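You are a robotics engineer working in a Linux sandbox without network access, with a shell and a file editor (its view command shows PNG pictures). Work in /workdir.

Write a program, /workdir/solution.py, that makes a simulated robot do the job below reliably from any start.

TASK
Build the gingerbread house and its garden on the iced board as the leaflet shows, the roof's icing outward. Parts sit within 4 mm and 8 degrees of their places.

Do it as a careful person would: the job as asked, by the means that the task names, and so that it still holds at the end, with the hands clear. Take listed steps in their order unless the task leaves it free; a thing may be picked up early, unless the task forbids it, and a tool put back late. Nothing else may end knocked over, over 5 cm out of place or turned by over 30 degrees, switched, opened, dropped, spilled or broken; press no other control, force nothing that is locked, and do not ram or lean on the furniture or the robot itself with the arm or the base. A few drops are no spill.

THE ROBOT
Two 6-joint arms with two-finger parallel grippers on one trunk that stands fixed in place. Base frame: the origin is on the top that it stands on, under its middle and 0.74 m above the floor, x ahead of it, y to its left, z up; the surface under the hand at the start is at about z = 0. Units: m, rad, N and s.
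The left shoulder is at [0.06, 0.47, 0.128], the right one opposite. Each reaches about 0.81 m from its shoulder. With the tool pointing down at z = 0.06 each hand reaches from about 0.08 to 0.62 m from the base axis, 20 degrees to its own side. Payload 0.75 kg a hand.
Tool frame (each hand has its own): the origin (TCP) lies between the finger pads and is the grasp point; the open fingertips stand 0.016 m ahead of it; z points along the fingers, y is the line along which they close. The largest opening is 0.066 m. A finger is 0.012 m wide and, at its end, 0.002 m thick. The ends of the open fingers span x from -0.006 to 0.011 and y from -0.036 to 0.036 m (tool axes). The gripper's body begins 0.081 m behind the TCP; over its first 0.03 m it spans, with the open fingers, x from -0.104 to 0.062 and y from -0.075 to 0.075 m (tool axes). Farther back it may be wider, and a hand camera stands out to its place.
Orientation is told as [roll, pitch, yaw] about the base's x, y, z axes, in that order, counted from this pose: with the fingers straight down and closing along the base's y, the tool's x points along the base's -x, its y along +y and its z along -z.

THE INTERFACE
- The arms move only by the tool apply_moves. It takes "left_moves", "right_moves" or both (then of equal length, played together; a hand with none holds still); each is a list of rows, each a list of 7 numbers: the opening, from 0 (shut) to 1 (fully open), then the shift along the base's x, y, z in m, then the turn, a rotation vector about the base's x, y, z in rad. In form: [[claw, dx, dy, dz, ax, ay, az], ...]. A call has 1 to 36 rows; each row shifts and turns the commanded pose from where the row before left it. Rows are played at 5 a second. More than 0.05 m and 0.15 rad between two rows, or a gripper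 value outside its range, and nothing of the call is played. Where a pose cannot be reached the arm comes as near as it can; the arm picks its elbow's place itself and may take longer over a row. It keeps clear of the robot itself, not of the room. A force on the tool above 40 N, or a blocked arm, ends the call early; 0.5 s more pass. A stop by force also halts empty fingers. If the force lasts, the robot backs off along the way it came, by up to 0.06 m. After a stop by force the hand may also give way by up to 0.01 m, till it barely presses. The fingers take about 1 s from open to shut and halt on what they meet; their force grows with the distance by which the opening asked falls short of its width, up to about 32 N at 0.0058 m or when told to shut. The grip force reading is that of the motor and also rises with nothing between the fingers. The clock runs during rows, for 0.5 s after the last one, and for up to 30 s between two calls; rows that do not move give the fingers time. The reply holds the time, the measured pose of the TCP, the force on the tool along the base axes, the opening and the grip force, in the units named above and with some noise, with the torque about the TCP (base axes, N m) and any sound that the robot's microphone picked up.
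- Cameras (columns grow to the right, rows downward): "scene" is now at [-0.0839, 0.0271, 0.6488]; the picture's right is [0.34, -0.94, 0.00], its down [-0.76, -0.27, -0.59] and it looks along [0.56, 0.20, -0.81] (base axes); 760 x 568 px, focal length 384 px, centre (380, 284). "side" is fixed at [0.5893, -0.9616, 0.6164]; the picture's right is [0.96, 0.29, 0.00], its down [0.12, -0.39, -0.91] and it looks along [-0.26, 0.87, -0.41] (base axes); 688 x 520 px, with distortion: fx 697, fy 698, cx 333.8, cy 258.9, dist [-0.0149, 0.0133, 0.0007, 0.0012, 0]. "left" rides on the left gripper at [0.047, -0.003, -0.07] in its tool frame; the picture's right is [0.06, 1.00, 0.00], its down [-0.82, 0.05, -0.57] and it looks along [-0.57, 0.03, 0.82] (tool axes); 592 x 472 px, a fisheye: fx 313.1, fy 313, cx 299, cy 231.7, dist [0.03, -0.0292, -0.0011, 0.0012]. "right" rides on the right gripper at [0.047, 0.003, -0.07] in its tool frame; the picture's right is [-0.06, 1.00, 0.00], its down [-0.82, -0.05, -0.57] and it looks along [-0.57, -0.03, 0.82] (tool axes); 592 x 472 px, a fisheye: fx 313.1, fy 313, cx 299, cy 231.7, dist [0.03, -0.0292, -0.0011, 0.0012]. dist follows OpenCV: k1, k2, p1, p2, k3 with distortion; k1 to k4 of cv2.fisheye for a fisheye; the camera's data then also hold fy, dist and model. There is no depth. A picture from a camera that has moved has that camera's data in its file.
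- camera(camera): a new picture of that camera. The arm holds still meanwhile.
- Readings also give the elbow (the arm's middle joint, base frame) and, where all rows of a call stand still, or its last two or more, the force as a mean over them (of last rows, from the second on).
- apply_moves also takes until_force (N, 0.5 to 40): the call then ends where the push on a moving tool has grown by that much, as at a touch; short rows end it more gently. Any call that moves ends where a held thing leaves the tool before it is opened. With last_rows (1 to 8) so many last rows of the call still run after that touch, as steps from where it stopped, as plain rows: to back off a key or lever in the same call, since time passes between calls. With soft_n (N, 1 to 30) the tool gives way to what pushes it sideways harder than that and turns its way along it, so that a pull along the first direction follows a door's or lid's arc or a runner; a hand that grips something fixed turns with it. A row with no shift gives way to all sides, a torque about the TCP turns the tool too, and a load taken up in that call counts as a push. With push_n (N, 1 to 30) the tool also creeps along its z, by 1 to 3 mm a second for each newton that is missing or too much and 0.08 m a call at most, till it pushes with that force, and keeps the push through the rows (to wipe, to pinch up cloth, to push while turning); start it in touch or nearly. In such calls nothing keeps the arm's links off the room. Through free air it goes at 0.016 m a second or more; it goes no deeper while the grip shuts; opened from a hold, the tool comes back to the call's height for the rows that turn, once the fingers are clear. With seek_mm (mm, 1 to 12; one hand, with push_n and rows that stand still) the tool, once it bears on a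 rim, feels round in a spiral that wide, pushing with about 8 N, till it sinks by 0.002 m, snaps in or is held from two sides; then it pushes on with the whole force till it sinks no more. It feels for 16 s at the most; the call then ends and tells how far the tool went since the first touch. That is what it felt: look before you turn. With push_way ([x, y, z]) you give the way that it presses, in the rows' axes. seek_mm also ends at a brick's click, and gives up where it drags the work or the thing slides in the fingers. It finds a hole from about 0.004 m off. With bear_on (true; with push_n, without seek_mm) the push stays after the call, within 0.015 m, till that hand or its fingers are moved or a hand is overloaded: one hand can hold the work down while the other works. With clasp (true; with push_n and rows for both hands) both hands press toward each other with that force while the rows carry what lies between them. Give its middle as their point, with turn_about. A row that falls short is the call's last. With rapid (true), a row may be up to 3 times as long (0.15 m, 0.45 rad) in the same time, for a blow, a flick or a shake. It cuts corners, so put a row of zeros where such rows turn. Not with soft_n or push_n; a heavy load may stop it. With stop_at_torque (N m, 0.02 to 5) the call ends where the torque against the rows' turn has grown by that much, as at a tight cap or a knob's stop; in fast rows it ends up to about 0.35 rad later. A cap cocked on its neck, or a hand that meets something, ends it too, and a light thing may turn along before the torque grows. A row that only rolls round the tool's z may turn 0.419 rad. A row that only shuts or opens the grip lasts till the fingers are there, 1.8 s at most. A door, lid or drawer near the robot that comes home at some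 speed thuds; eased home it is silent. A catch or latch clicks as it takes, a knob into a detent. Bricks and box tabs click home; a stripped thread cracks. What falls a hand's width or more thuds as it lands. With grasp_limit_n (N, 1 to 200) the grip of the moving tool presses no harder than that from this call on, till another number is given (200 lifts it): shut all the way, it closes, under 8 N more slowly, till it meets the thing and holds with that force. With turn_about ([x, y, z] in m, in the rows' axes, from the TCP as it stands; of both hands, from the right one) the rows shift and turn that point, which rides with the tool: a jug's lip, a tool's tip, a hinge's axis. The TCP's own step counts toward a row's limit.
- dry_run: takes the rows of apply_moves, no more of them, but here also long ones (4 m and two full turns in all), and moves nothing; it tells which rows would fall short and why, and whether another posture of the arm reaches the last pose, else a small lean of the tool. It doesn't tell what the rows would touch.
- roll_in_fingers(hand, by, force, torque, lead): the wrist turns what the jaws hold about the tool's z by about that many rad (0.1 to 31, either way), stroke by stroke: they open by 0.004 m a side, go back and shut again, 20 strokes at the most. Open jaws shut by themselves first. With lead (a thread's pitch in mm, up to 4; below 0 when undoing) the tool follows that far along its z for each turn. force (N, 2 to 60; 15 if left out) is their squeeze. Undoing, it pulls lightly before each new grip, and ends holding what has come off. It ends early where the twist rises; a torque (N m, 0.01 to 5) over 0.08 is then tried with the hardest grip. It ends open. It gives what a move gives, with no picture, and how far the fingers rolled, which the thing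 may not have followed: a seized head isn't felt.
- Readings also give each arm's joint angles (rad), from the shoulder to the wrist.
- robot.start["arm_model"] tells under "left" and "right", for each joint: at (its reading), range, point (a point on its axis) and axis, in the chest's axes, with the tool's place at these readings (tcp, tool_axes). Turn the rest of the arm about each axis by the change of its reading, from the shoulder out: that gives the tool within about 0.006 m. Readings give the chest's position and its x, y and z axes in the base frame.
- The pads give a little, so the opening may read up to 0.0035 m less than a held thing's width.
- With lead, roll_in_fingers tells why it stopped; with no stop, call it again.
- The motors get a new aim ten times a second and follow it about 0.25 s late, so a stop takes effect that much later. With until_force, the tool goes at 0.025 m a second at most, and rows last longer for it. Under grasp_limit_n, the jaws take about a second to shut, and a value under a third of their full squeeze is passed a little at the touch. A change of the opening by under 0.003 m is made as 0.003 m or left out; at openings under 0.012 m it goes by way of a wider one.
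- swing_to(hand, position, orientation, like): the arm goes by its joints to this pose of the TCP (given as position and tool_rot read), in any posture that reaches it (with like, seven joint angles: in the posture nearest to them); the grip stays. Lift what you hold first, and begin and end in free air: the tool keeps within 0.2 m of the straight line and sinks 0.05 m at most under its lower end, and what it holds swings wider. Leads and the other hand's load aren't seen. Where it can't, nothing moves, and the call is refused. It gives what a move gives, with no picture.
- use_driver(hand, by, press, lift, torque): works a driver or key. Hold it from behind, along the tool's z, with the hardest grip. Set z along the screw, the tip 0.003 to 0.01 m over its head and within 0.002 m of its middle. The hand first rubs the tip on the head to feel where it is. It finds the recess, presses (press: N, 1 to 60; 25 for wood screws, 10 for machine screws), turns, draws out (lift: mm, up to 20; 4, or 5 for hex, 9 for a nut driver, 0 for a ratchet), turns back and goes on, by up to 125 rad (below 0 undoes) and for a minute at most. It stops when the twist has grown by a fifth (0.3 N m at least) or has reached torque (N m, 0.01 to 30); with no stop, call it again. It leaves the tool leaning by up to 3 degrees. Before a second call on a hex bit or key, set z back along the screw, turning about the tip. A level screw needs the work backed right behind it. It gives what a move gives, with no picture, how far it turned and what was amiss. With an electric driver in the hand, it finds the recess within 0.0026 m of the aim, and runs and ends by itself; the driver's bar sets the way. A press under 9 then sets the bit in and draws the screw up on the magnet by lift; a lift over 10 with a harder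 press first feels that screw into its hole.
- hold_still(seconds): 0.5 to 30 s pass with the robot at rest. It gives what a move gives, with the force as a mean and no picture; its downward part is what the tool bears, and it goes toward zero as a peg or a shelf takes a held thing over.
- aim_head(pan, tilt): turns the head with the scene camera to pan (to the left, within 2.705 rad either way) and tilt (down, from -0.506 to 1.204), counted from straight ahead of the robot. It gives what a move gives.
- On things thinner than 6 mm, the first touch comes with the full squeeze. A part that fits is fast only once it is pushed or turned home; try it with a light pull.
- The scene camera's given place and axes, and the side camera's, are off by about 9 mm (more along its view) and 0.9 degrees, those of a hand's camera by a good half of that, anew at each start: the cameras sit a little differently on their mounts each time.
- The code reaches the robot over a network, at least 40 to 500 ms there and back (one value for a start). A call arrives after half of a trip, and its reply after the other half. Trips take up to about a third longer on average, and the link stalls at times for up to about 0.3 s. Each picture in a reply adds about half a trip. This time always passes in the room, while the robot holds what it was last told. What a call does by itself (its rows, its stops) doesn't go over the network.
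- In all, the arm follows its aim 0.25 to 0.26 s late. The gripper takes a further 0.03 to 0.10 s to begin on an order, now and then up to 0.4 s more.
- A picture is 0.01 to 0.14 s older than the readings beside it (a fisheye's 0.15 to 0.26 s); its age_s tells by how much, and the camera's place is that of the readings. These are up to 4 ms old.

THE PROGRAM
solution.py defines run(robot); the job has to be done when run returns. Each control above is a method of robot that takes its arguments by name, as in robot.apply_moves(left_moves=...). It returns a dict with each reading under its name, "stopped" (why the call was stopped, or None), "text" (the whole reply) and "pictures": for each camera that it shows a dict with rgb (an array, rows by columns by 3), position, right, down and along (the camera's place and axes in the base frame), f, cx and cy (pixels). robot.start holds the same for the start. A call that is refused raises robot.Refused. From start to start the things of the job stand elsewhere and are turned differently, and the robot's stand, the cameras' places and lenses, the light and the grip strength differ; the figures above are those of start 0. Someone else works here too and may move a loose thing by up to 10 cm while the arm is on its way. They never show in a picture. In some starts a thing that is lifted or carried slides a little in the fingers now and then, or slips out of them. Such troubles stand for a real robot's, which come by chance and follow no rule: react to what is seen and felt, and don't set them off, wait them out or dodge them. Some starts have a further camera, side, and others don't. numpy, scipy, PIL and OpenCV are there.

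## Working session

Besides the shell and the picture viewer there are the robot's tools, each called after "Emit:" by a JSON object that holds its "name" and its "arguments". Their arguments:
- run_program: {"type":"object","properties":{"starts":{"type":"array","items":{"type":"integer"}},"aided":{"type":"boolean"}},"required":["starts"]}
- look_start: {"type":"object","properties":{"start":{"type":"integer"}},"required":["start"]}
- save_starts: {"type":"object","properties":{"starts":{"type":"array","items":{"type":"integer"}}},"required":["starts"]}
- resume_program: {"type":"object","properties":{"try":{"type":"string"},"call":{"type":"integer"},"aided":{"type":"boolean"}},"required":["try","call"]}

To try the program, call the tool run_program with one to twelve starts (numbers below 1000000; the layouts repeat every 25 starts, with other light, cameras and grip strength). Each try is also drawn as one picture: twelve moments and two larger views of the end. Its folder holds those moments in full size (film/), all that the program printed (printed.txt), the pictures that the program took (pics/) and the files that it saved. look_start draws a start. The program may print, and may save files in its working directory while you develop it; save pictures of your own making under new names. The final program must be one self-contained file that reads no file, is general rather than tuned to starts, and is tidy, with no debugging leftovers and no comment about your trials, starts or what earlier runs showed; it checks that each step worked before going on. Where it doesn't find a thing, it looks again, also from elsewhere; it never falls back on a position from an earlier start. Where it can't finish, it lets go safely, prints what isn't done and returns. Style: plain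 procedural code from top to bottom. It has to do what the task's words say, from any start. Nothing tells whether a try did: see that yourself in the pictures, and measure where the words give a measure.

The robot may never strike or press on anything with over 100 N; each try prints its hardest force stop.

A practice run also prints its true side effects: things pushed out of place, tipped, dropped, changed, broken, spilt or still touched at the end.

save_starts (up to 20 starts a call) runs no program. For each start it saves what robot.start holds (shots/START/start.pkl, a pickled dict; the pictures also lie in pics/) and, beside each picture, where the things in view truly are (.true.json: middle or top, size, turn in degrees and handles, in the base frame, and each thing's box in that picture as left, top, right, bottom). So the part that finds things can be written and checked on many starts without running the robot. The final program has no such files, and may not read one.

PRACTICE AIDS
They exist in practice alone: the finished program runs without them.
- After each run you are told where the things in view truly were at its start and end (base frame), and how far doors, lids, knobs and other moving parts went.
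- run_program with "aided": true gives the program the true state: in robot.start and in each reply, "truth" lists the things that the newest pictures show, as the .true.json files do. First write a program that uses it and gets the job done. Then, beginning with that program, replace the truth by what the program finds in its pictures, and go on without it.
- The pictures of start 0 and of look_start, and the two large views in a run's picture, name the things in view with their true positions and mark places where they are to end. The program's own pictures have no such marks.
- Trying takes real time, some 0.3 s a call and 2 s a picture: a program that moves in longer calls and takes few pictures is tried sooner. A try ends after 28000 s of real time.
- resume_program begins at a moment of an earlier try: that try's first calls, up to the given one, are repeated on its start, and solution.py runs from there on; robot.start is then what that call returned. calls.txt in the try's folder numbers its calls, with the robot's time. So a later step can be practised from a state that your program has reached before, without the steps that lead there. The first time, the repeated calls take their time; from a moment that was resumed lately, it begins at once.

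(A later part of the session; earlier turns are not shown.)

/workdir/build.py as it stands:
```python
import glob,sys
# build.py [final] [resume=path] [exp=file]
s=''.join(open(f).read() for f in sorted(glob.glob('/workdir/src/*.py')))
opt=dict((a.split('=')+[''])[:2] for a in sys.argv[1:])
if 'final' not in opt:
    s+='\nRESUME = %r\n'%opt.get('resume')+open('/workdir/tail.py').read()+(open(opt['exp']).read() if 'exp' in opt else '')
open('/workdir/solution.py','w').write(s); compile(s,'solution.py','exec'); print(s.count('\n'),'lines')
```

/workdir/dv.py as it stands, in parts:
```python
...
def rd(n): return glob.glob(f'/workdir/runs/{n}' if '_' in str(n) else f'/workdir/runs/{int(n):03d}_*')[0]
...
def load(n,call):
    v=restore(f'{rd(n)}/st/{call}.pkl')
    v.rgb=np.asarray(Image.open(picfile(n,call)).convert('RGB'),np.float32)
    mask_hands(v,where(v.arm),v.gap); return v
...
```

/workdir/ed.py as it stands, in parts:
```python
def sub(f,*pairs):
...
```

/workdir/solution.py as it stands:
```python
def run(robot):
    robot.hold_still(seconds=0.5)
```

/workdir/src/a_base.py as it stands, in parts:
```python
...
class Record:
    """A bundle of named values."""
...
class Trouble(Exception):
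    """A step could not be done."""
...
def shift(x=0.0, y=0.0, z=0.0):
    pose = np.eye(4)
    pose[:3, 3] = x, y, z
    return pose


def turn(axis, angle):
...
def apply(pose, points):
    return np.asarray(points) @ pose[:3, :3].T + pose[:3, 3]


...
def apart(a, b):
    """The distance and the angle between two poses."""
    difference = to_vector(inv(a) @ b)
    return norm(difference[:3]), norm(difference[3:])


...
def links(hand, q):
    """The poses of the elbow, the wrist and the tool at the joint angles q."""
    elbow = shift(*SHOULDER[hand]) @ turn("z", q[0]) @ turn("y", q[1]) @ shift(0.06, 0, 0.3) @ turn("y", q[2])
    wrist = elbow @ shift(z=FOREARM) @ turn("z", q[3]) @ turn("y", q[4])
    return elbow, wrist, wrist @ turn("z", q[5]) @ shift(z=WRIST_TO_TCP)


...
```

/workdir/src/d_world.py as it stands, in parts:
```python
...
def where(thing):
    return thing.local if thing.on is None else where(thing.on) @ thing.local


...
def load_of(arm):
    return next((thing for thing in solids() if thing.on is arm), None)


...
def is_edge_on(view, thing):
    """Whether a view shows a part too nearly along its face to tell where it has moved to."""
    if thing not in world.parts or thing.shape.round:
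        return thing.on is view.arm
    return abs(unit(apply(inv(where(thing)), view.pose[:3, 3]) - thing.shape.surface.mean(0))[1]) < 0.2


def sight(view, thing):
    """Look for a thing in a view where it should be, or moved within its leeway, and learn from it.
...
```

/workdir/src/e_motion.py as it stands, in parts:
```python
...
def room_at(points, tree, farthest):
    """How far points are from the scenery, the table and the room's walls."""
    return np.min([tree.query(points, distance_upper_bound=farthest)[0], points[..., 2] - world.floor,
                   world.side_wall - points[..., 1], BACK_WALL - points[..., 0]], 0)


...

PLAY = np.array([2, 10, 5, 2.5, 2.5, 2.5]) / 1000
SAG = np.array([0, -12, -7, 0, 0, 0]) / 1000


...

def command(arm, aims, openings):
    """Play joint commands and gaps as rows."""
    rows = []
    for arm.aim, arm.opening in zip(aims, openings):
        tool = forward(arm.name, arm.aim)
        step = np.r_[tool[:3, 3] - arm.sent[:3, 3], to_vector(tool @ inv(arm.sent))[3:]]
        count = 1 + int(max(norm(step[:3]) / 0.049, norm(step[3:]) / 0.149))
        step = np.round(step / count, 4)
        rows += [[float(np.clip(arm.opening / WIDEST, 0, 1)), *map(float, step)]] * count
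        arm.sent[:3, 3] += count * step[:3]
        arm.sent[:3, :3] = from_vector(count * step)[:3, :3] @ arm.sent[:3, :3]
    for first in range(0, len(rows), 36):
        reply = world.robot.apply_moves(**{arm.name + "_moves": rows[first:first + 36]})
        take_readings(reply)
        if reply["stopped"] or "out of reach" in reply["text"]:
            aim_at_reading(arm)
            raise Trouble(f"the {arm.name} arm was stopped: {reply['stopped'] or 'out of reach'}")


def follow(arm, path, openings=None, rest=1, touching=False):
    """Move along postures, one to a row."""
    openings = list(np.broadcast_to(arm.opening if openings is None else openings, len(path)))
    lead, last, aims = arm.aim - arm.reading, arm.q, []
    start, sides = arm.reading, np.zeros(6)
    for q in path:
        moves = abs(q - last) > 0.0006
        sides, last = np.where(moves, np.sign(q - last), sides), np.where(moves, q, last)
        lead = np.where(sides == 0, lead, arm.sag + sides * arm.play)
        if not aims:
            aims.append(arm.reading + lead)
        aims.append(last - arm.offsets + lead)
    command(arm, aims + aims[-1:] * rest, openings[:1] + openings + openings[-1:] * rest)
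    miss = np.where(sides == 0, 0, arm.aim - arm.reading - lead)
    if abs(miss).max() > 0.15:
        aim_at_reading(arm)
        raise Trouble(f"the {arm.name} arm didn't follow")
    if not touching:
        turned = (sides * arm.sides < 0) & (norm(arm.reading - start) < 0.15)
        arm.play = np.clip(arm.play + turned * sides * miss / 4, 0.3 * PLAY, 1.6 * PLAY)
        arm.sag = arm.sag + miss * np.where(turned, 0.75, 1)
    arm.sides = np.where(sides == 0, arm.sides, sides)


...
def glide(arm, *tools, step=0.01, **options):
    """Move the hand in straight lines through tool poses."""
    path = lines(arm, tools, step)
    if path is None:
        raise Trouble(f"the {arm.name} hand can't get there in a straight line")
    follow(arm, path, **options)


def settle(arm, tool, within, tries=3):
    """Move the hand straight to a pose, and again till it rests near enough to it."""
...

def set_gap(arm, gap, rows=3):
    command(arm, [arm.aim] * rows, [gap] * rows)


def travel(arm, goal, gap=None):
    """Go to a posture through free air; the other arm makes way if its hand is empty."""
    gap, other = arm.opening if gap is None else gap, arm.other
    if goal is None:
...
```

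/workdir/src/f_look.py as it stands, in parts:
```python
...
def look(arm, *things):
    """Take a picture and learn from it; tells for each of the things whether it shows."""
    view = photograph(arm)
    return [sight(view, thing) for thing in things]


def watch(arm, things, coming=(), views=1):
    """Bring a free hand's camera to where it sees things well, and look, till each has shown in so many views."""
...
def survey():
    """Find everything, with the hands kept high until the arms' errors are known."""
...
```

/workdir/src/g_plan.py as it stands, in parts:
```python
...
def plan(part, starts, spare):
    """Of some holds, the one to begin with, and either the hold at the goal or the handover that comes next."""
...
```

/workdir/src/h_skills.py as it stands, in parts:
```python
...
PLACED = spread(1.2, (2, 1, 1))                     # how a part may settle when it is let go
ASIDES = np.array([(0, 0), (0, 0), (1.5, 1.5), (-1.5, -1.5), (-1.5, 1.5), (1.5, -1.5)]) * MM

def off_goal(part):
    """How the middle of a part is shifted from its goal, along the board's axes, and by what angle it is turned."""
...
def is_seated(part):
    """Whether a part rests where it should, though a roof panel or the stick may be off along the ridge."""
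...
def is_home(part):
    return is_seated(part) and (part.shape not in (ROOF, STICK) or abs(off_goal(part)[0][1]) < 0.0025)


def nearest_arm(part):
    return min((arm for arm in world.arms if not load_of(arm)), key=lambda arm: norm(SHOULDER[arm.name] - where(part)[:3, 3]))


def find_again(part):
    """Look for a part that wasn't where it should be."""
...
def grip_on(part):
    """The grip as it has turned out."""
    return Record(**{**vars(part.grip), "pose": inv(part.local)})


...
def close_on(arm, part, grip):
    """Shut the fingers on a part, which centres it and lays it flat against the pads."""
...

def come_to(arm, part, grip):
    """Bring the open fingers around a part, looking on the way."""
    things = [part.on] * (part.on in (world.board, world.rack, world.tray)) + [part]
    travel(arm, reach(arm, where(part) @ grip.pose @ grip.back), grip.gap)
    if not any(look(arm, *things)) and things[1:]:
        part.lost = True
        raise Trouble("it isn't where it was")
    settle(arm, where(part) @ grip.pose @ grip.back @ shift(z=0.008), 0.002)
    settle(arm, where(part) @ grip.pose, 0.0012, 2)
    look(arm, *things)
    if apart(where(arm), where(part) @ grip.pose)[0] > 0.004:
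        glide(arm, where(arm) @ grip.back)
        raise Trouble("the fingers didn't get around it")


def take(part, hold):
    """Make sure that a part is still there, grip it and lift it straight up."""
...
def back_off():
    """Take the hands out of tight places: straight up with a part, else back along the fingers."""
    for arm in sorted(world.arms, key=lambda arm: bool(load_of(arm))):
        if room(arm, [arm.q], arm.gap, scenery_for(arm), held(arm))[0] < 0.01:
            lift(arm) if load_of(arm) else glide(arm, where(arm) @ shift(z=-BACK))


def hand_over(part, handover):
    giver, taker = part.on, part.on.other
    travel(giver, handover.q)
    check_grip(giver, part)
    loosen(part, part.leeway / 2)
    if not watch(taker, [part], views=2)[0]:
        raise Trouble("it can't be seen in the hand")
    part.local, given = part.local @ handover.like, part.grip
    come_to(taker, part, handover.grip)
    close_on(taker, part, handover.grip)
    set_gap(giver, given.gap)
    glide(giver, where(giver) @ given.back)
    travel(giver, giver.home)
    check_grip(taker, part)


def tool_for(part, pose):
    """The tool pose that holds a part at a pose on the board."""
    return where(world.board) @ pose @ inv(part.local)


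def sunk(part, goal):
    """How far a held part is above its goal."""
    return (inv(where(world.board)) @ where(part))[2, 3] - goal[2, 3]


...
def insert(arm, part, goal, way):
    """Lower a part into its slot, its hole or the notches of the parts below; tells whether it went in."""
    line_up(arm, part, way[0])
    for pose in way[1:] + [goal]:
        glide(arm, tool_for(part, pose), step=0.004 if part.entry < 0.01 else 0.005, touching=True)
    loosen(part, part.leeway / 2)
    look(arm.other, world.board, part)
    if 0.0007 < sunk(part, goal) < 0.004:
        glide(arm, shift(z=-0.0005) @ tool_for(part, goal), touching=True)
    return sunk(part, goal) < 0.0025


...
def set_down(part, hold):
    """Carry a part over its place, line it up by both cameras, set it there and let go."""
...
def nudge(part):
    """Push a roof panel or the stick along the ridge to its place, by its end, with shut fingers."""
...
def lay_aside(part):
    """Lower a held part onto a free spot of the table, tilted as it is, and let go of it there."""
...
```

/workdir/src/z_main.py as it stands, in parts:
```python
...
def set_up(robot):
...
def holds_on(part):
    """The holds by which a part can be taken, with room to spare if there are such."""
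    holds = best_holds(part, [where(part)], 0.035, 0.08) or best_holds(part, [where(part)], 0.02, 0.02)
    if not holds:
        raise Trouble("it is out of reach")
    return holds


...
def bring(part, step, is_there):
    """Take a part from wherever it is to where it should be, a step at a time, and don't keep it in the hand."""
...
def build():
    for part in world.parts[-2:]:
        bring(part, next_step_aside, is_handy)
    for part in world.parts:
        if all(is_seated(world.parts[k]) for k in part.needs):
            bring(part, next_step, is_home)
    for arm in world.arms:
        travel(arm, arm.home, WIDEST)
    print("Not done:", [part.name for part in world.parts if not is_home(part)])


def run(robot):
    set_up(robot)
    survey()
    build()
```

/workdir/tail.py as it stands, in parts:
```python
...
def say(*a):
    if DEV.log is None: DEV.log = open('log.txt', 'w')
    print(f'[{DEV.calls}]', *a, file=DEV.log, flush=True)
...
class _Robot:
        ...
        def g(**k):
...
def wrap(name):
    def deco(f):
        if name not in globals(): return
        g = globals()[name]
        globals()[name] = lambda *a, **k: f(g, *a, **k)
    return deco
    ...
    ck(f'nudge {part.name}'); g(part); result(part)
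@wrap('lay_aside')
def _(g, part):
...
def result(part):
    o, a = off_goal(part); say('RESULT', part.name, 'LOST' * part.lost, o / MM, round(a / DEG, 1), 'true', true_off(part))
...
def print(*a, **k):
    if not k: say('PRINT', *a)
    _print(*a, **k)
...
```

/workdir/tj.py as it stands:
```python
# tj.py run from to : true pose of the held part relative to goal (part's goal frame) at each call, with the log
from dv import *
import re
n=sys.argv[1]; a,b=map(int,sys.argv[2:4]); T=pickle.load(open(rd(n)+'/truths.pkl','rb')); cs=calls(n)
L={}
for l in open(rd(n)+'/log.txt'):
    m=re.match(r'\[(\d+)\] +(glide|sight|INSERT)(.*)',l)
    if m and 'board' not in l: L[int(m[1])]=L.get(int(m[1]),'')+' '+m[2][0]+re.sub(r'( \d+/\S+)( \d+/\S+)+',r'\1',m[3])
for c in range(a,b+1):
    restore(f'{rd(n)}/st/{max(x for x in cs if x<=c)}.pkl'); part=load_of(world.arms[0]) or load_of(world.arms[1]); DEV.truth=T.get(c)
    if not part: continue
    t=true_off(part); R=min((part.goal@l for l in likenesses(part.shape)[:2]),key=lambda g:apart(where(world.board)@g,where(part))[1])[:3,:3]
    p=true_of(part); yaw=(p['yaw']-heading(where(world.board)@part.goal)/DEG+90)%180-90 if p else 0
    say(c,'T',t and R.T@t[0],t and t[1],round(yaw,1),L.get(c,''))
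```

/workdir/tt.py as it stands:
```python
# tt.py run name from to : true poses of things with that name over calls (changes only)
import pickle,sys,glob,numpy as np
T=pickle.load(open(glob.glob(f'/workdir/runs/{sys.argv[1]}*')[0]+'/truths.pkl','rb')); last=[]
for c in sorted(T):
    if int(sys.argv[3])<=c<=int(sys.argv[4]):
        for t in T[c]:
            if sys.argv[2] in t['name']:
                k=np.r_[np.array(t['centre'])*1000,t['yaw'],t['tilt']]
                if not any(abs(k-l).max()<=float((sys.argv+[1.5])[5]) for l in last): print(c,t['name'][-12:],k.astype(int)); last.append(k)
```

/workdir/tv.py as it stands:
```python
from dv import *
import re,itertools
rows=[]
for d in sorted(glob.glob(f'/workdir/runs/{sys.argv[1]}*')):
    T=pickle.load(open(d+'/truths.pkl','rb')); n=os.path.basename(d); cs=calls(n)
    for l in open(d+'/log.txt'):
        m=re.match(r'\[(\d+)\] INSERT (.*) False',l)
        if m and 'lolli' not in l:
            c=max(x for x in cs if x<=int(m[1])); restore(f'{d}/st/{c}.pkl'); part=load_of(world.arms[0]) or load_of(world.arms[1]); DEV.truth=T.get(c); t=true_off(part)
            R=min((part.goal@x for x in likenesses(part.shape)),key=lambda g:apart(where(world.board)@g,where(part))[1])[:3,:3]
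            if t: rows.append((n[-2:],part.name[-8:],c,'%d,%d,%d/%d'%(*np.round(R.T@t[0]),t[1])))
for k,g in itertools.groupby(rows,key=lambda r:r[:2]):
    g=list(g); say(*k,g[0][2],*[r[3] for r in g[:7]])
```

```bash
cd /workdir && cat > tm.py <<'EOF'
# tm.py run from to : joint-level commands and responses (mrad)
from dv import *
np.set_printoptions(precision=1)
M=pickle.load(open(rd(sys.argv[1])+'/moves.pkl','rb')); last={}
for m in M:
    l=last.get(m[1]); last[m[1]]=m
    if l and int(sys.argv[2])<=m[0]<=int(sys.argv[3]):
        say(m[0],m[1][0],m[2],'daim',(m[4]-l[4])*1000,'dread',(m[5]-l[5])*1000,'lead',(m[4]-m[5])*1000)
        q=m[5]
say(np.round(q,2).tolist())
EOF
python3 tm.py 019_start35 283 291; python3 tm.py 019_start35 408 416; python3 tm.py 019_start45 262 269;  python3 tm.py 019_start39 578 597
```

```text
[0] 283 l 7 daim [-84.5 -49.2  39.6 201.3 -85.3 139.6] dread [-86.1 -48.9  41.9 195.4 -88.2 140.5] lead [  1.1 -40.3  -2.2   2.4  -3.8   8.8]
[0] 285 l 3 daim [  4.   28.5   0.    7.  -13.    2.2] dread [ 2.6  0.3 -0.9  7.9 -8.6  0.3] lead [  2.5 -12.2  -1.3   1.5  -8.2  10.7]
[0] 286 l 3 daim [-5.7 10.1  9.2 -2.5 -4.4  1.9] dread [ -3.3   1.7  15.    3.2 -10.7   3.5] lead [ 0.1 -3.8 -7.1 -4.2 -1.9  9.1]
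[0] 287 l 3 daim [  0.    8.4 -21.1  -4.2  12.7  -7.7] dread [ 0.   9.2 -9.9 -4.3 10.  -5.8] lead [  0.   -4.5 -18.2  -4.1   0.9   7.2]
[0] 288 l 6 daim [ -3.8  64.5   1.6   0.  -70.3   8.2] dread [ -2.   71.6 -10.8  -1.4 -60.8   4. ] lead [ -1.8 -11.6  -5.9  -2.7  -8.7  11.4]
[0] 289 l 3 daim [ -1.7 -30.   25.1   2.9  -4.8   0. ] dread [ -0.1  -1.1  21.5   1.3 -11.7   6.4] lead [ -3.4 -40.5  -2.3  -1.   -1.8   5. ]
[0] 291 l 7 daim [  5.7 -82.9   0.5   0.6  81.2   0. ] dread [ -2.5 -83.9  10.8   7.   76.5  -4.7] lead [  4.7 -39.5 -12.6  -7.5   2.9   9.7]
[0] [-1.23, 0.73, 0.95, -0.04, 1.21, 0.34]
[0] 408 l 7 daim [  55.4   10.2   -6.1 -145.2  -15.1 -413. ] dread [  57.4   12.6  -13.  -143.2   -9.9 -420.1] lead [ -0.4 -11.8  -5.1  -5.6  -4.4   5.2]
[0] 410 l 3 daim [ -8.7  10.9   8.6   6.3 -17.1  -1.8] dread [ -8.5   5.7  10.1   3.8 -19.5  -6.1] lead [-0.7 -6.7 -6.6 -3.  -2.1  9.5]
[0] 411 l 3 daim [ 5.3  5.2 -1.5  0.   8.1  9.3] dread [ 0.9  4.2  3.7 -0.3  2.6 10.7] lead [  3.7  -5.7 -11.8  -2.7   3.5   8.1]
[0] 412 l 3 daim [ 2.4  1.  -5.2  0.4  0.  -8.1] dread [ 1.1 -0.5  2.1  2.6 -2.5 -2.6] lead [  5.   -4.1 -19.1  -4.9   6.    2.6]
[0] 413 l 5 daim [ -6.5  48.5 -21.   -4.2 -39.6  -4.5] dread [  0.3  51.2 -27.4  -6.6 -30.3  -9.6] lead [ -1.8  -6.8 -12.7  -2.4  -3.3   7.8]
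[0] 414 l 3 daim [ -3.6 -23.2  20.6   5.3  -1.1   9. ] dread [-5.6 -1.1 13.   9.1 -1.8  1.2] lead [  0.2 -28.8  -5.1  -6.3  -2.6  15.6]
[0] 416 l 6 daim [  8.6 -65.7  22.1   0.   50.7   0.5] dread [  3.6 -51.   14.9  -0.   47.3   2.8] lead [  5.3 -43.5   2.1  -6.3   0.9  13.2]
[0] [-1.14, 0.76, 0.86, -0.09, 1.2, 0.43]
[0] 262 l 11 daim [  -8.9  454.9 -583.3   16.7  380.  -419.8] dread [  -5.3  434.5 -573.2   17.2  369.2 -422. ] lead [ -2.3 -10.4  -7.9   0.9  -5.5  -8.2]
[0] 263 l 5 daim [  -3.8  100.8 -126.9   -2.3   89.9  -87.2] dread [  -0.8   99.1 -120.9   -4.    85.5  -82. ] lead [ -5.2  -8.6 -13.9   2.6  -1.1 -13.3]
[0] 265 l 3 daim [ -3.7  17.   -9.3   4.   -6.  -11.1] dread [ -3.4  12.   -2.8  -0.6  -4.6 -13.6] lead [ -5.6  -3.6 -20.3   7.2  -2.5 -10.8]
[0] 266 l 5 daim [ -0.6  49.2 -17.9   4.6 -39.3   5.5] dread [ -0.1  55.4 -27.4  -1.  -34.9   4.9] lead [ -6.   -9.8 -10.8  12.7  -6.8 -10.2]
[0] 267 l 3 daim [  0.  -23.6  21.3   5.4   0.   -3.8] dread [-1.2  1.3  5.6 11.7  4.6 -6.1] lead [ -4.8 -34.8   4.9   6.4 -11.4  -7.9]
[0] 269 l 5 daim [  0.  -64.9  25.5   0.   48.6   0. ] dread [ -1.3 -59.   33.2   1.   35.8  -2.2] lead [ -3.5 -40.6  -2.9   5.4   1.5  -5.7]
[0] [-1.34, 0.79, 0.91, -0.01, 1.2, -0.05]
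[0] 579 l 3 daim [ -4.3   9.   -1.    6.6 -20.8  -8. ] dread [ -4.4   6.2   5.7   3.1 -17.1  -9.4] lead [ -2.3   0.4 -15.5   2.5   4.6  -0.7]
[0] 580 l 3 daim [ 0.   2.8 16.1 -5.3 -3.7 11.9] dread [-0.6  1.5 10.5  0.6 -7.5  9.7] lead [-1.8  1.7 -9.9 -3.4  8.4  1.5]
[0] 581 l 5 daim [-15.   29.1  26.2 -11.2 -55.5   6.7] dread [-17.2  33.1  23.2 -10.2 -58.8   7.8] lead [ 0.4 -2.3 -7.  -4.4 11.7  0.4]
[0] 582 l 3 daim [  6.7 -22.3   2.9  -1.    8.5  -3.7] dread [ 3.3 -0.8  1.3 -0.3  7.9 -0.9] lead [  3.9 -23.9  -5.3  -5.1  12.3  -2.5]
[0] 584 l 2 daim [0. 0. 0. 0. 0. 0.] dread [ 0.4 -0.2  4.3 -2.7  1.2 -0.8] lead [  3.5 -23.6  -9.6  -2.4  11.1  -1.6]
[0] 585 l 3 daim [0. 0. 0. 0. 0. 0.] dread [ 0.5 -0.8  1.   0.  -0.1  0.5] lead [  3.  -22.8 -10.6  -2.4  11.2  -2.2]
[0] 586 l 6 daim [ 21.3 -37.1 -46.1  14.9  82.4 -10.6] dread [ 21.6 -31.9 -31.9  13.   82.8  -7.8] lead [  2.7 -28.  -24.8  -0.6  10.7  -5. ]
[0] 587 l 15 daim [ -467.9  -130.2  -577.8   720.8   688.9 -1444.7] dread [ -465.2  -137.3  -573.    721.5   689.1 -1449.4] lead [ -0.  -20.9 -29.7  -1.3  10.5  -0.3]
[0] 589 r 18 daim [ -31.6  229.3 -472.5 -329.4 -603.4  289.2] dread [ -35.3  205.5 -493.2 -333.1 -587.9  292.7] lead [  1.6 -15.3   8.4   7.9 -11.6  -8.6]
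[0] 591 r 7 daim [  75.5   11.6  169.4  298.7 -353.9  160.7] dread [  75.1    7.5  176.4  292.3 -359.4  159.1] lead [  2.  -11.2   1.4  14.3  -6.   -7.1]
[0] 593 r 3 daim [  0.   37.1 -70.6 -38.4  15.7  47.5] dread [  0.2  37.7 -58.8 -34.    9.5  50.5] lead [  1.8 -11.9 -10.4   9.9   0.1 -10.1]
[0] 594 r 5 daim [  13.4  101.  -163.1 -135.6   28.6  146.1] dread [  10.6  100.5 -168.5 -128.3   31.5  145. ] lead [  4.7 -11.4  -5.    2.6  -2.8  -9. ]
[0] 595 r 3 daim [ 2.6  0.  17.6 -7.2 -8.2  1. ] dread [ 1.3  1.2 -1.9 -4.6 -2.7 10.7] lead [  6.  -12.6  14.5   0.1  -8.3 -18.7]
[0] 597 r 6 daim [ -18.4 -159.8  214.1  173.6  -30.6 -190. ] dread [ -12.7 -124.1  226.   175.   -29.8 -212.2] lead [  0.3 -48.4   2.7  -1.4  -9.1   3.6]
[0] [0.86, 0.94, 1.05, 1.04, 0.38, -1.51]
```

```bash
cd /workdir && cat > tl.py <<'EOF'
from dv import *
np.set_printoptions(precision=1)
def feats(h,q):
    e,w,t=links(h,q); r=np.array([np.cos(q[0]),np.sin(q[0]),0]); s=SHOULDER[h]
    return (e[:3,3]-s)@r,(w[:3,3]-e[:3,3])@r,(t[:3,3]-w[:3,3])@r
D={}
for d in sorted(glob.glob('runs/01[69]_*')):
    last={}
    for m in pickle.load(open(d+'/moves.pkl','rb')):
        l=last.get(m[1]); last[m[1]]=m
        if l and m[2]<=7 and m[1]=='left':
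            da,dr=m[4]-l[4],m[5]-l[5]
            D.setdefault(d[-11:],[]).append((*feats(m[1],m[5]),*np.where((abs(dr)>0.004)&(da*dr>0)&(abs(dr)<0.1),np.sign(dr),0),*(m[4]-m[5])*1000,m[7]))
for j in (0,1,2,3,4,5):
  say('joint',j)
  for k,v in list(D.items())[-8:]:
    v=np.array(v); v=v[v[:,3+j]!=0]; s=v[:,3+j]; y=v[:,9+j]
    load=(v[:,0]+0.75*v[:,1]+0.25*v[:,2]) if j<2 else v[:,1]+0.33*v[:,2] if j==2 else v[:,2]
    out=[]
    for X in (np.c_[s*0+1,s],np.c_[s*0+1,s,load],np.c_[s*0+1,s,load,s*load]):
        w=np.ones(len(y))
        for _ in range(5):
            c=np.linalg.lstsq(X*w[:,None],y*w,rcond=None)[0]; r=y-X@c; w=1/np.sqrt(1+(r/4)**2)
        out+=[c,round(1.48*np.median(abs(r)),1)]
    if j in(1,2) or k[-2:] in ('35','45'): say(k,len(y),np.quantile(load,[.05,.95]).round(2).tolist(),*out)
EOF
python3 tl.py
```

```text
[0] joint 0
[0] 019_start35 84 [0.15, 0.5] [0.5 1.4] 2.1 [ 0.8  1.4 -0.8] 2.1 [ 0.7  1.7 -0.8 -0.7] 2.1
[0] 019_start45 88 [0.16, 0.48] [0.3 2.4] 2.2 [ 1.4  2.3 -3.2] 2.3 [ 1.3  1.5 -2.7  2.2] 2.3
[0] joint 1
[0] 019_start29 119 [0.15, 0.49] [-13.5   9.4] 3.3 [ -5.5  10.  -25.7] 2.6 [ -0.6   2.9 -44.5  25.4] 2.6
[0] 019_start30 99 [0.17, 0.49] [-11.2   7.9] 3.8 [ -5.6   9.  -22.1] 3.3 [  0.3   0.2 -49.5  36.9] 2.8
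[0] 019_start31 95 [0.18, 0.48] [-11.6   8. ] 3.7 [ -3.7   8.8 -29.1] 2.6 [  1.7   1.9 -51.6  27.6] 1.9
[0] 019_start35 137 [0.15, 0.49] [-13.6   9.3] 4.1 [ -4.8  10.4 -29.7] 3.6 [  1.6   1.5 -52.3  30.2] 2.6
[0] 019_start37 88 [0.16, 0.5] [-15.3  10.8] 3.2 [ -6.4  11.6 -26.5] 2.4 [  1.    3.  -51.2  28.2] 2.2
[0] 019_start39 111 [0.18, 0.49] [-13.7   9.8] 4.8 [ -2.5   9.9 -37.2] 4.3 [  1.1   3.  -50.8  24.4] 3.6
[0] 019_start43 166 [0.16, 0.48] [-10.3   8. ] 4.5 [ -0.8   9.1 -37.2] 3.7 [  3.4   2.6 -56.4  26.9] 3.8
[0] 019_start45 150 [0.16, 0.49] [-14.1  10.1] 5.8 [ -3.4  10.5 -34.8] 4.4 [  3.7   0.7 -59.7  33.1] 3.3
[0] joint 2
[0] 019_start29 127 [0.23, 0.33] [-7.5  6.7] 3.1 [ -1.1   6.8 -23.6] 3.2 [ -1.4   5.9 -22.5   3.1] 3.2
[0] 019_start30 112 [0.24, 0.33] [-8.1  8.2] 4.2 [ 10.2   8.5 -67.6] 3.5 [ 10.6   4.8 -69.2  13.9] 3.2
[0] 019_start31 102 [0.25, 0.32] [-7.3  6.6] 3.5 [ -1.3   6.6 -21.6] 3.3 [ -1.8  13.5 -19.7 -25. ] 3.5
[0] 019_start35 150 [0.25, 0.33] [-7.8  6.5] 4.3 [  1.    6.4 -30.4] 4.3 [ -0.4  14.5 -26.1 -28.1] 3.9
[0] 019_start37 106 [0.26, 0.34] [-7.8  8.8] 2.6 [  8.9   8.3 -57. ] 2.3 [  9.9   3.1 -59.9  17.8] 2.4
[0] 019_start39 125 [0.26, 0.33] [-7.7  7. ] 5.0 [-21.7   7.2  49.3] 4.4 [-22.6  16.4  51.9 -32.3] 4.4
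[0] 019_start43 183 [0.24, 0.32] [-6.9  5.6] 5.0 [  9.3   5.6 -58.6] 5.4 [  9.    6.1 -57.4  -2.1] 5.4
[0] 019_start45 157 [0.22, 0.32] [-5.4  5.7] 4.5 [-6.4  5.7  3.5] 4.7 [ -7.3  10.7   7.2 -18.1] 4.6
[0] joint 3
[0] 019_start35 109 [-0.08, 0.14] [-1.1  1.1] 4.1 [ -0.9   1.  -15.8] 3.6 [ -0.9   1.  -15.8  -1.9] 3.7
[0] 019_start45 113 [-0.05, 0.14] [-2.4  2.2] 6.0 [-1.9  2.  56.9] 5.1 [-1.9  2.  58.4 11.8] 5.2
[0] joint 4
[0] 019_start35 159 [-0.08, 0.13] [-0.5  3.6] 4.0 [ -0.1   3.4 -24.4] 3.9 [ -0.    3.5 -25.6  -4.1] 3.8
[0] 019_start45 164 [-0.05, 0.07] [-2.9  2.6] 5.0 [ -2.7   2.8 -33.4] 4.9 [ -2.7   2.7 -39.1  12.3] 4.9
[0] joint 5
[0] 019_start35 112 [-0.07, 0.14] [6.1 2.4] 4.5 [ 5.8  2.3 13. ] 4.2 [ 5.8  2.3 13.   0. ] 4.2
[0] 019_start45 116 [-0.05, 0.11] [-4.   3.1] 4.6 [ -4.2   2.8 -41. ] 4.7 [ -4.2   2.9 -40.7 -10.1] 4.6
```

```bash
cd /workdir && cat ed.py && cp -r src v/src_019 && python3 - <<'EOF'
from ed import sub
sub('e',
'''    """How far points are from the scenery, the table and the room's walls."""
    return np.min([tree.query(points, distance_upper_bound=farthest)[0], points[..., 2] - world.floor,
                   world.side_wall - points[..., 1], BACK_WALL - points[..., 0]], 0)''',
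'''    """How far points are from the scenery, the table, the room's walls and the space around the robot's neck."""
    x, y, z = np.moveaxis(points, -1, 0)
    return np.min([tree.query(points, distance_upper_bound=farthest)[0], z - world.floor, world.side_wall - y,
                   BACK_WALL - x, np.maximum(x, abs(y) - 0.2)], 0)''',
'''PLAY = np.array([2, 10, 5, 2.5, 2.5, 2.5]) / 1000
SAG = np.array([0, -12, -7, 0, 0, 0]) / 1000
''',
'''PLAY = np.array([2, 10, 6.5, 2, 2.5, 2.5]) / 1000
SAG = np.array([0, -13, -7.5, 0, 0, 0]) / 1000


def burden(q):
    """By what factor the arm's weight scales each joint's sag and play in a posture."""
    lever = UPPER_ARM * np.sin(q[1] + UPPER_BEND) + 0.75 * FOREARM * np.sin(q[1] + q[2])
    return np.array([1, max(lever / 0.275, 0.45), 1, 1, 1, 1])
''',
'''def command(arm, aims, openings):''','''def command(arm, aims, openings, **options):''',
'''rows[first:first + 36]})''','''rows[first:first + 36]}, **options)''',
'''        lead = np.where(sides == 0, lead, arm.sag + sides * arm.play)''',
'''        lead = np.where(sides == 0, lead, (arm.sag + sides * arm.play) * burden(q))''',
'''    miss = np.where(sides == 0, 0, arm.aim - arm.reading - lead)
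''','''    miss = np.where(sides == 0, 0, arm.aim - arm.reading - lead) / burden(arm.q)
''',
'''    if abs(miss).max() > 0.15:''','''    if abs(miss).max() > 0.2:''',
'''def set_gap(arm, gap, rows=3):
    command(arm, [arm.aim] * rows, [gap] * rows)
''','''def set_gap(arm, gap, rows=3):
    command(arm, [arm.aim] * rows, [gap] * rows)


def set_squeeze(arm, newtons):
    command(arm, [arm.aim] * 2, [arm.opening] * 2, grasp_limit_n=newtons)
''')
sub('h',
'''ASIDES =''','''GENTLE, FULL = 10, 200                              # limits to a grip, in N
ASIDES =''',
'''def come_to(arm, part, grip):''','''def come_to(arm, part, grip):''',
'''    settle(arm, where(part) @ grip.pose, 0.0012, 2)
    look(arm, *things)
    if apart(where(arm), where(part) @ grip.pose)[0] > 0.004:''',
'''    glide(arm, where(part) @ grip.pose)
    if (inv(where(part) @ grip.pose) @ where(arm))[2, 3] > -0.006:
        settle(arm, where(part) @ grip.pose, 0.0016, 2)
    look(arm, *things)
    if apart(where(arm), where(part) @ grip.pose)[0] > 0.0045:''',
'''def hand_over(part, handover):
''','''def hand_over(part, handover):
    """Pass a part to the other hand; both grip gently while they share it, since two firm grips could snap it."""
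''',
'''    close_on(taker, part, handover.grip)
    set_gap(giver, given.gap)
''','''    try:
        for arm in world.arms:
            set_squeeze(arm, GENTLE)
        close_on(taker, part, handover.grip)
        set_gap(giver, given.gap)
    finally:
        for arm in (taker, giver):
            set_squeeze(arm, FULL)
''',
'''    """How far a held part is above its goal."""
    return (inv(where(world.board)) @ where(part))[2, 3] - goal[2, 3]
''','''    """How far the highest corner of a held part's foot is above its goal."""
    foot = part.shape.surface[part.shape.surface[:, 2] < 1e-6]
    return apply(inv(where(world.board)) @ where(part), foot)[:, 2].max() - goal[2, 3]
''',
'''    if 0.0007 < sunk(part, goal) < 0.004:
        glide(arm, shift(z=-0.0005) @ tool_for(part, goal), touching=True)
    return sunk(part, goal) < 0.0025
''','''    enough = min(0.55 * part.entry, 0.01)
    if 0.0015 < sunk(part, goal) < enough + 0.001:
        glide(arm, shift(z=-0.0005) @ tool_for(part, goal), touching=True)
    return sunk(part, goal) < enough
''')
EOF
python3 tv.py 019 2>&1 | tail -20; grep -h "INSERT" runs/019_*/log.txt | sed -E 's/ +/ /g' | grep False | head -30
```

```text
def sub(f,*pairs):
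    p='/workdir/'+(f if '.' in f else 'src/'+[x for x in __import__('os').listdir('/workdir/src') if x.startswith(f+'_')][0]); s=open(p).read()
    for a,b in zip(pairs[::2],pairs[1::2]):
        if isinstance(a,tuple):
            i=s.index(a[0]); j=s.index(a[1],i+1) if a[1] else len(s); s=s[:i]+b+s[j:]
        else:
            assert s.count(a)==1,(f,s.count(a),a); s=s.replace(a,b)
    open(p,'w').write(s)
[0] 29 ide wall 109 -3,-3,8/1
[0] 30 ree half 315 4,2,8/0 -1,-1,8/1
[0] 37 ide wall 107 -3,-3,8/0
[0] 37 read man 493 -2,3,8/0
[0] 39 ide wall 72 2,-3,8/1
[0] 39 ree half 437 3,-2,21/1
[0] 43 ree half 395 -2,0,0/1 5,1,17/21 0,0,4/4 1,-2,4/3 1,2,4/1 2,0,4/0 0,0,4/1
[0] 43 fence 696 -3,4,7/1
[0] 45 read man 505 -5,0,8/1 -3,1,8/1 0,1,8/1
[109] INSERT side wall False [-2.2 -3.5 7.2 -0.8 -0.1 -0.4]
[315] INSERT lower tree half False [ 4.5 2.2 7.1 0.8 -1.1 0.4]
[451] INSERT pointed tree half False [-0.3 -2.1 7.9 -0.8 0.1 -0.2]
[624] INSERT red lollipop False [ 2.5 1.5 7.6 -0.8 3.4 -0.3]
[107] INSERT side wall False [-2.4 -2.6 8.4 -0.9 0.1 0.2]
[493] INSERT gingerbread man False [-3.3 3.5 7.8 0.5 0.7 0.8]
[685] INSERT red lollipop False [ 2.2 -4.5 7.8 -0.8 -1.4 -0.3]
[72] INSERT side wall False [ 2.1 -2.8 8. -0.6 0. -0.1]
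[437] INSERT pointed tree half False [ 3.7 -1.2 21.7 -0.2 0.8 0.2]
[396] INSERT pointed tree half False [ 0. 0.7 2.8 0.1 0. -0.1]
[412] INSERT pointed tree half False [-6.5 3.1 20.6 2. 20.7 -0.7]
[428] INSERT pointed tree half False [1.2 3.3 8. 0.8 2.6 0. ]
[445] INSERT pointed tree half False [1.6 0.3 8.8 0.6 1.7 0.1]
[459] INSERT pointed tree half False [ 1.8 2.5 4.3 0.5 -0.6 0.4]
[473] INSERT pointed tree half False [ 2.4 0.1 4.5 0.2 -0.7 0.2]
[501] INSERT pointed tree half False [-0.7 -2.3 5.9 -0.4 -1.3 -0.4]
[516] INSERT pointed tree half False [-2.6 -1.9 6.6 -0.5 0.9 -0.6]
[530] INSERT pointed tree half False [-1.3 -2. 4.7 -0.2 0.1 -0.4]
[546] INSERT pointed tree half False [ 0.5 -0.5 4.8 -0.6 0.1 -0.4]
[561] INSERT pointed tree half False [-1.8 -1. 4.8 -0.2 -0.2 0. ]
[576] INSERT pointed tree half False [-1.1 -3. 4.9 -0.4 0.1 0.1]
[696] INSERT fence False [-1.9 1.8 7.4 0.6 0.6 -0.1]
[758] INSERT yellow lollipop False [ 1.1 1.3 4.5 1.1 -0.5 -0.3]
[505] INSERT gingerbread man False [-5.4 1.9 9.5 0.9 0.1 0.8]
[523] INSERT gingerbread man False [-3.3 2.2 8.6 0.8 -0.1 -0.1]
[541] INSERT gingerbread man False [-0.6 2.3 9. 0.2 -0.5 0.2]
```

```bash
cd /workdir && python3 tt.py 019_start43 lollipop 745 775 0.9; ./lg 019_start43 748 760; python3 tj.py 019_start30 444 466 | cut -c1-170
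```

```text
745 lollipop [  85   14    9 -157   87]
745 lollipop [339  50  67  98   1]
746 lollipop [339  50  66  99   1]
748 lollipop [335  51  57 100   1]
749 lollipop [336  51  58 100   1]
751 lollipop [337  52  56 100   1]
753 lollipop [337  50  51 101   1]
754 lollipop [338  48  51 100   1]
755 lollipop [337  52  51 100   1]
756 lollipop [338  51  47 100   1]
757 lollipop [338  51  45 100   1]
759 lollipop [337  52  63 100   1]
760 lollipop [337  52  66 100   1]
762 lollipop [337  52  67 100   1]
764 lollipop [337  53  68 100   1]
766 lollipop [337  53  59 100   1]
767 lollipop [337  52  59 101   1]
769 lollipop [338  50  53 101   1]
771 lollipop [338  51  53 101   1]
772 lollipop [338  50  52 101   1]
773 lollipop [337  52  53 101   1]
774 lollipop [338  51  46 101   0]
775 lollipop [338  51  43 101   0]
[748] glide r err [-1.6 0 -1 -0.2 0.3 0.4] F [-0.8, 2.6, 1.7]
[749] glide r err [-0.6 -0.7 -0.1 -0.3 0.1 0.1] F [-2.6, -13.0, 1.3]
[750] sight 750r board ok 58/0.87s7 [1.2 -0.2 0 -0.1 -0.1 -0.3] 
[750] sight 750r yellow lollipop ok 30/0.68s5 [-1.5 0.2 -1.3 0.1 0.1 0.3] eye-4,0,14
[751] glide r err [0.2 1.6 3.1 0.5 -0.1 -0.6] F [-1.7, -5.3, 2.9]
[752] sight 752l board NO 54/0.49s-1 54/0.49s-1 54/0.49s-1 55/0.50s-1 
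[752] sight 752l yellow lollipop ok 28/0.80s3 28/0.80s4 28/0.80s4 28/0.80s4 [0.1 -0.6 0.4 0 0 -0.1] eye5,10,23
[753] glide r err [-0.8 -0.9 -1.3 0 0.1 0.3] F [2.5, 15.8, -4.1]
[754] glide r err [0 -3 -1.1 -0.4 -0.2 -0.1] F [-1.6, -8.8, 1.9]
[755] glide r err [0.1 0.8 -1.1 -0.2 0.2 0 ] F [-1.4, -10.6, 1.5]
[756] glide r* err [0.3 0.8 2.8 0.3 -0.1 0 ] F [0.4, 2.9, 3.4]
[757] glide r* err [0.5 0.8 3.6 0.5 -0.2 -0.1] F [-0.1, 2.1, 4.6]
[758] sight 758l board NO 52/0.51s-1 52/0.51s-1 52/0.51s-1 52/0.51s-1 
[758] sight 758l yellow lollipop ok 31/0.89s1 [0.6 0.6 1 0.6 -0.2 -0.2] eye5,10,24
[758] INSERT yellow lollipop False [1.1 1.3 4.5 1.1 -0.5 -0.3]
[759] glide r err [-0.6 0.4 0 -0.1 0.1 0.1] F [1.0, 2.1, -6.3]
[760] travel left [353.1 107.2 143.9] err [-0.8 -2.7 3.2 0.2 -0.3 -0.3] cpu 0.0
[0] 444 T [ 0.5  1.9 49. ] 1 -0.1  s 444l pointed tree half ok 47/0.82s2 [ 0.3  0.2 -0.3 -0.  -0.1 -0.1] eye34,-17,9
[0] 445 T [ 1.2 -1.2 51. ] 0 -0.1  g r err [ 1.9 -0.3 -1.5  0.1 -0.4  0.2] F [0.5, 2.4, -4.8]
[0] 446 T [ 1.2 -1.2 53. ] 1 -0.1  g r err [ 1.1 -0.8  0.6 -0.2 -0.2 -0.2] F [1.6, 6.9, -3.0]
[0] 447 T [-0.7 -0.  51. ] 0 -0.1  g r err [-1.2  0.4 -1.2  0.1  0.4  0.2] F [7.3, 23.4, 2.3]
[0] 448 T [-0.8 -1.  47. ] 1 -0.1  g r* err [-0.2 -0.6  2.4 -0.4  0.1 -0.1] F [3.0, 8.0, 3.6]
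[0] 449 T [-1.7 -1.  23. ] 1 -1.1  g r* err [-1.4 -1.   7.8 -0.5  0.2 -0.2] F [1.3, 2.9, 4.3]
[0] 450 T [-0.8 -1.   8. ] 1 -1.1  g r* err [-0.3 -2.1  8.  -0.8  0.1 -0.2] F [0.9, 3.4, 3.8]
[0] 451 T [-0.8 -1.   8. ] 1 -1.1  s 451l pointed tree half NO 6/0.86s-1 eye34,-16,13 I pointed tree half False [-0.3 -2.1  7.9 -0.8  0.1 -0.2]
[0] 452 T [ 0.2 -1.1 62. ] 1 -0.1  g r err [ 1.3  0.5 -3.1  0.1 -0.5  0.2] F [0.7, -0.6, -1.6]
[0] 453 T [ 0.2 -1.1 62. ] 1 -0.1  s 453l pointed tree half ok 62/0.86s1 [-0.4  0.1  0.4  0.   0.4 -0.1] eye34,-16,7
[0] 454 T [ 0.2 -2.1 63. ] 1 -0.1 
[0] 455 T [ 0.2 -2.1 64. ] 1 -0.1 
[0] 456 T [ 0.2 -2.1 64. ] 1 -0.1  s 456l pointed tree half ok 89/0.91s2 [-0.3  0.1  0.1  0.1 -0.2  0.2] eye-11,-20,20
[0] 457 T [-1.7 -1.  65. ] 1 -1.1  g r err [-2.1 -0.6  6.2 -0.7  0.3 -0.5] F [2.7, 4.9, 3.6]
[0] 458 T [-0.6  0.9 57. ] 0 -0.1  g r err [-0.5  1.1 -1.4  0.2  0.1  0.3] F [4.2, 8.7, 4.4]
[0] 459 T [-0.6  0.9 57. ] 0 -0.1  s 459r pointed tree half ok 45/0.78s6 [-0.1  0.  -0.   0.1 -0.1 -0.4] eye7,0,10
[0] 460 T [ 1.2 -1.2 55. ] 0 -0.1  g r err [ 0.8 -0.5  2.1 -0.  -0.2 -0.4] F [7.7, 21.4, 1.8]
[0] 461 T [ 1.2 -1.2 55. ] 0 -0.1  s 461l pointed tree half ok 86/0.93s2 [-0.1  0.1  0.3  0.1  0.1  0.1] eye-11,-20,21
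[0] 462 T [ 1.2 -1.2 53. ] 1 -0.1  g r err [ 0.6 -0.8  0.9 -0.1  0.2  0.3] F [7.8, 22.1, 2.0]
[0] 463 T [-0.7 -0.  53. ] 1 -0.1  g r err [-0.7  0.4  0.6  0.1  0.2  0.1] F [-5.8, -14.6, -3.7]
[0] 464 T [-0.7 -0.  53. ] 1 -0.1  g r err [-0.8  0.3  0.3  0.1  0.2  0.1] F [-5.1, -14.3, -1.8]
[0] 465 T [ 0.2 -1.1 45. ] 1 -0.1  g r* err [ 0.5 -0.3  0.5 -0.1 -0.2 -0.2] F [1.5, 4.0, 4.2]
[0] 466 T [ 0.2 -2.1 15. ] 1 -0.1  g r* err [ 0.5 -2.   0.6 -0.2 -0.5  0.1] F [0.8, 2.6, 4.4]
```

```bash
cd /workdir && python3 - <<'EOF'
from ed import sub
sub('h',
'''    enough = min(0.55 * part.entry, 0.01)
    if 0.0015 < sunk(part, goal) < enough + 0.001:
        glide(arm, shift(z=-0.0005) @ tool_for(part, goal), touching=True)
    return sunk(part, goal) < enough
''','''    short = sunk(part, goal)
    if 0.0015 < short < min(0.8 * part.entry, 0.015):
        glide(arm, shift(z=-short) @ tool_for(part, goal), touching=True)
    return sunk(part, goal) < 0.005
''',
'''    board = world.board
    watch(nearest_arm(part), [part, board], views=2)
    if is_home(part) or not is_seated(part):
        return
    off = off_goal(part)[0]
''','''    board, off = world.board, off_goal(part)[0]
''',
'''    """Lower a held part onto a free spot of the table, tilted as it is, and let go of it there."""''',
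'''    """Lower a held part onto a free spot of the table, if possible tilted as it is, and let go of it there."""''',
'''    for _ in range(600):
        pose = turn("z", RANDOM.uniform(-np.pi, np.pi)) @ where(part)
''','''    for k in range(900):
        if k == 600 and holds:
            break
        pose = turn("z", RANDOM.uniform(-np.pi, np.pi)) @ (where(part) if k < 600 else DOWN @ part.local)
''')
sub('z',
('def next_step(part):','def is_handy'),'''def mend(part):
    """Look closely at a part on the board that seems to sit wrongly; push it to its place or take it up again."""
    part.lost = not watch(nearest_arm(part), [part, world.board], views=2)[0]
    if part.lost or is_home(part):
        return
    if is_seated(part):
        nudge(part)
    elif any(other.on is world.board and world.parts.index(part) in other.needs for other in world.parts):
        raise Trouble("it sits wrongly under other parts")
    else:
        take(part, plan(part, holds_on(part), 0.1)[0])


def next_step(part):
    if part.lost:
        find_again(part)
    elif part.on in world.arms:
        _, end, handover = plan(part, [Record(arm=part.on, grip=grip_on(part), cost=0)], 0.02)
        set_down(part, end) if end else hand_over(part, handover)
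    elif part.on is world.board:
        mend(part)
    else:
        take(part, plan(part, holds_on(part), 0.1)[0])


''',
('def build():',None),'''def inspect():
    """See each part on the board once more."""
    unseen = [part for part in world.parts if part.on is world.board]
    while unseen:
        part = unseen.pop()
        arm = nearest_arm(part)
        part.lost = not watch(arm, [part, world.board])[0]
        unseen = [other for other in unseen if is_edge_on(arm.view, other) or not sight(arm.view, other)]


def build():
    for part in world.parts[-2:]:
        bring(part, next_step_aside, is_handy)
    for _ in range(2):
        for part in world.parts:
            if all(is_seated(world.parts[k]) for k in part.needs):
                bring(part, next_step, is_home)
        inspect()
        if all(is_home(part) for part in world.parts):
            break


def run(robot):
    set_up(robot)
    try:
        survey()
        build()
    except (Trouble, robot.Refused) as trouble:
        print(f"Stopped: {trouble}")
    for arm in world.arms:
        with suppress(Trouble, robot.Refused):
            lay_aside(load_of(arm)) if load_of(arm) else back_off()
            travel(arm, arm.home, WIDEST)
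    left_over = [part.name for part in world.parts if not is_home(part)]
    print("Not done: " + ", ".join(left_over) if left_over else "The house and its garden are built.")
''')
EOF
grep -n "def nearest_arm" -A2 src/h_skills.py; python3 build.py && cat st.py
```

```text
35:def nearest_arm(part):
36-    return min((arm for arm in world.arms if not load_of(arm)), key=lambda arm: norm(SHOULDER[arm.name] - where(part)[:3, 3]))
37-
2096 lines
# steps per part, compact
import glob,sys,re
for d in sorted(glob.glob(f'/workdir/runs/{sys.argv[1]}*')):
    out=[];last=''
    for l in open(d+'/log.txt'):
        w=l.split()
        if '=== CK' in l and w[4]!='surveyed':
            name=w[5][:3] if w[5]!='gingerbread' else 'man'
            if name!=last or (w[4]=='take' and out[-1][0] in 'SN'): out.append('| '+name); last=name
            hand=[x[0] for x in w if x in('left','right')]
            out.append({'take':'T','set_down':'S','hand_over':'H','nudge':'N','lay_aside':'A'}[w[4]]+''.join(hand)+(w[3] if len(sys.argv)>2 else ''))
        elif 'INSERT' in l and 'False' in l: out[-1]+='x'
        elif 'PRINT' in l and ':' in l and out and 'Not done' not in l: out[-1]+='!'
        elif 'thud' in l: out[-1]+='(thud)'
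        elif ' closed ' in l and len(sys.argv)>3: out[-1]+=f'({float(w[2])*1000:.1f})'
    print(d.split('start')[1],re.sub(r'( N){3,}',' N*',re.sub('x{4,}',lambda m:f'x{len(m[0])}',' '.join(out))))
```

```bash
cd /workdir && python3 - <<'EOF'
from ed import sub
sub('z','''        unseen = [other for other in unseen if is_edge_on(arm.view, other) or not sight(arm.view, other)]
''','''        unseen = [other for other in unseen if part.lost or is_edge_on(arm.view, other) or not sight(arm.view, other)]
''')
sub('tail.py','''@wrap('lay_aside')''','''@wrap('inspect')
def _(g):
    say('=== INSPECT'); g()
    for p in world.parts: result(p)
@wrap('lay_aside')''')
EOF
python3 build.py && python3 -c "import ast;ast.parse(open('/workdir/solution.py').read())" && timeout 500 python3 tp.py 0 2>&1 | tail -20
```

```text
2100 lines
0 [227. 148.  93.] L00 L00 L00 L00 L00 L00 L21 R10 L22 R01 L22 L11 L11 L21 RL00 32s
```

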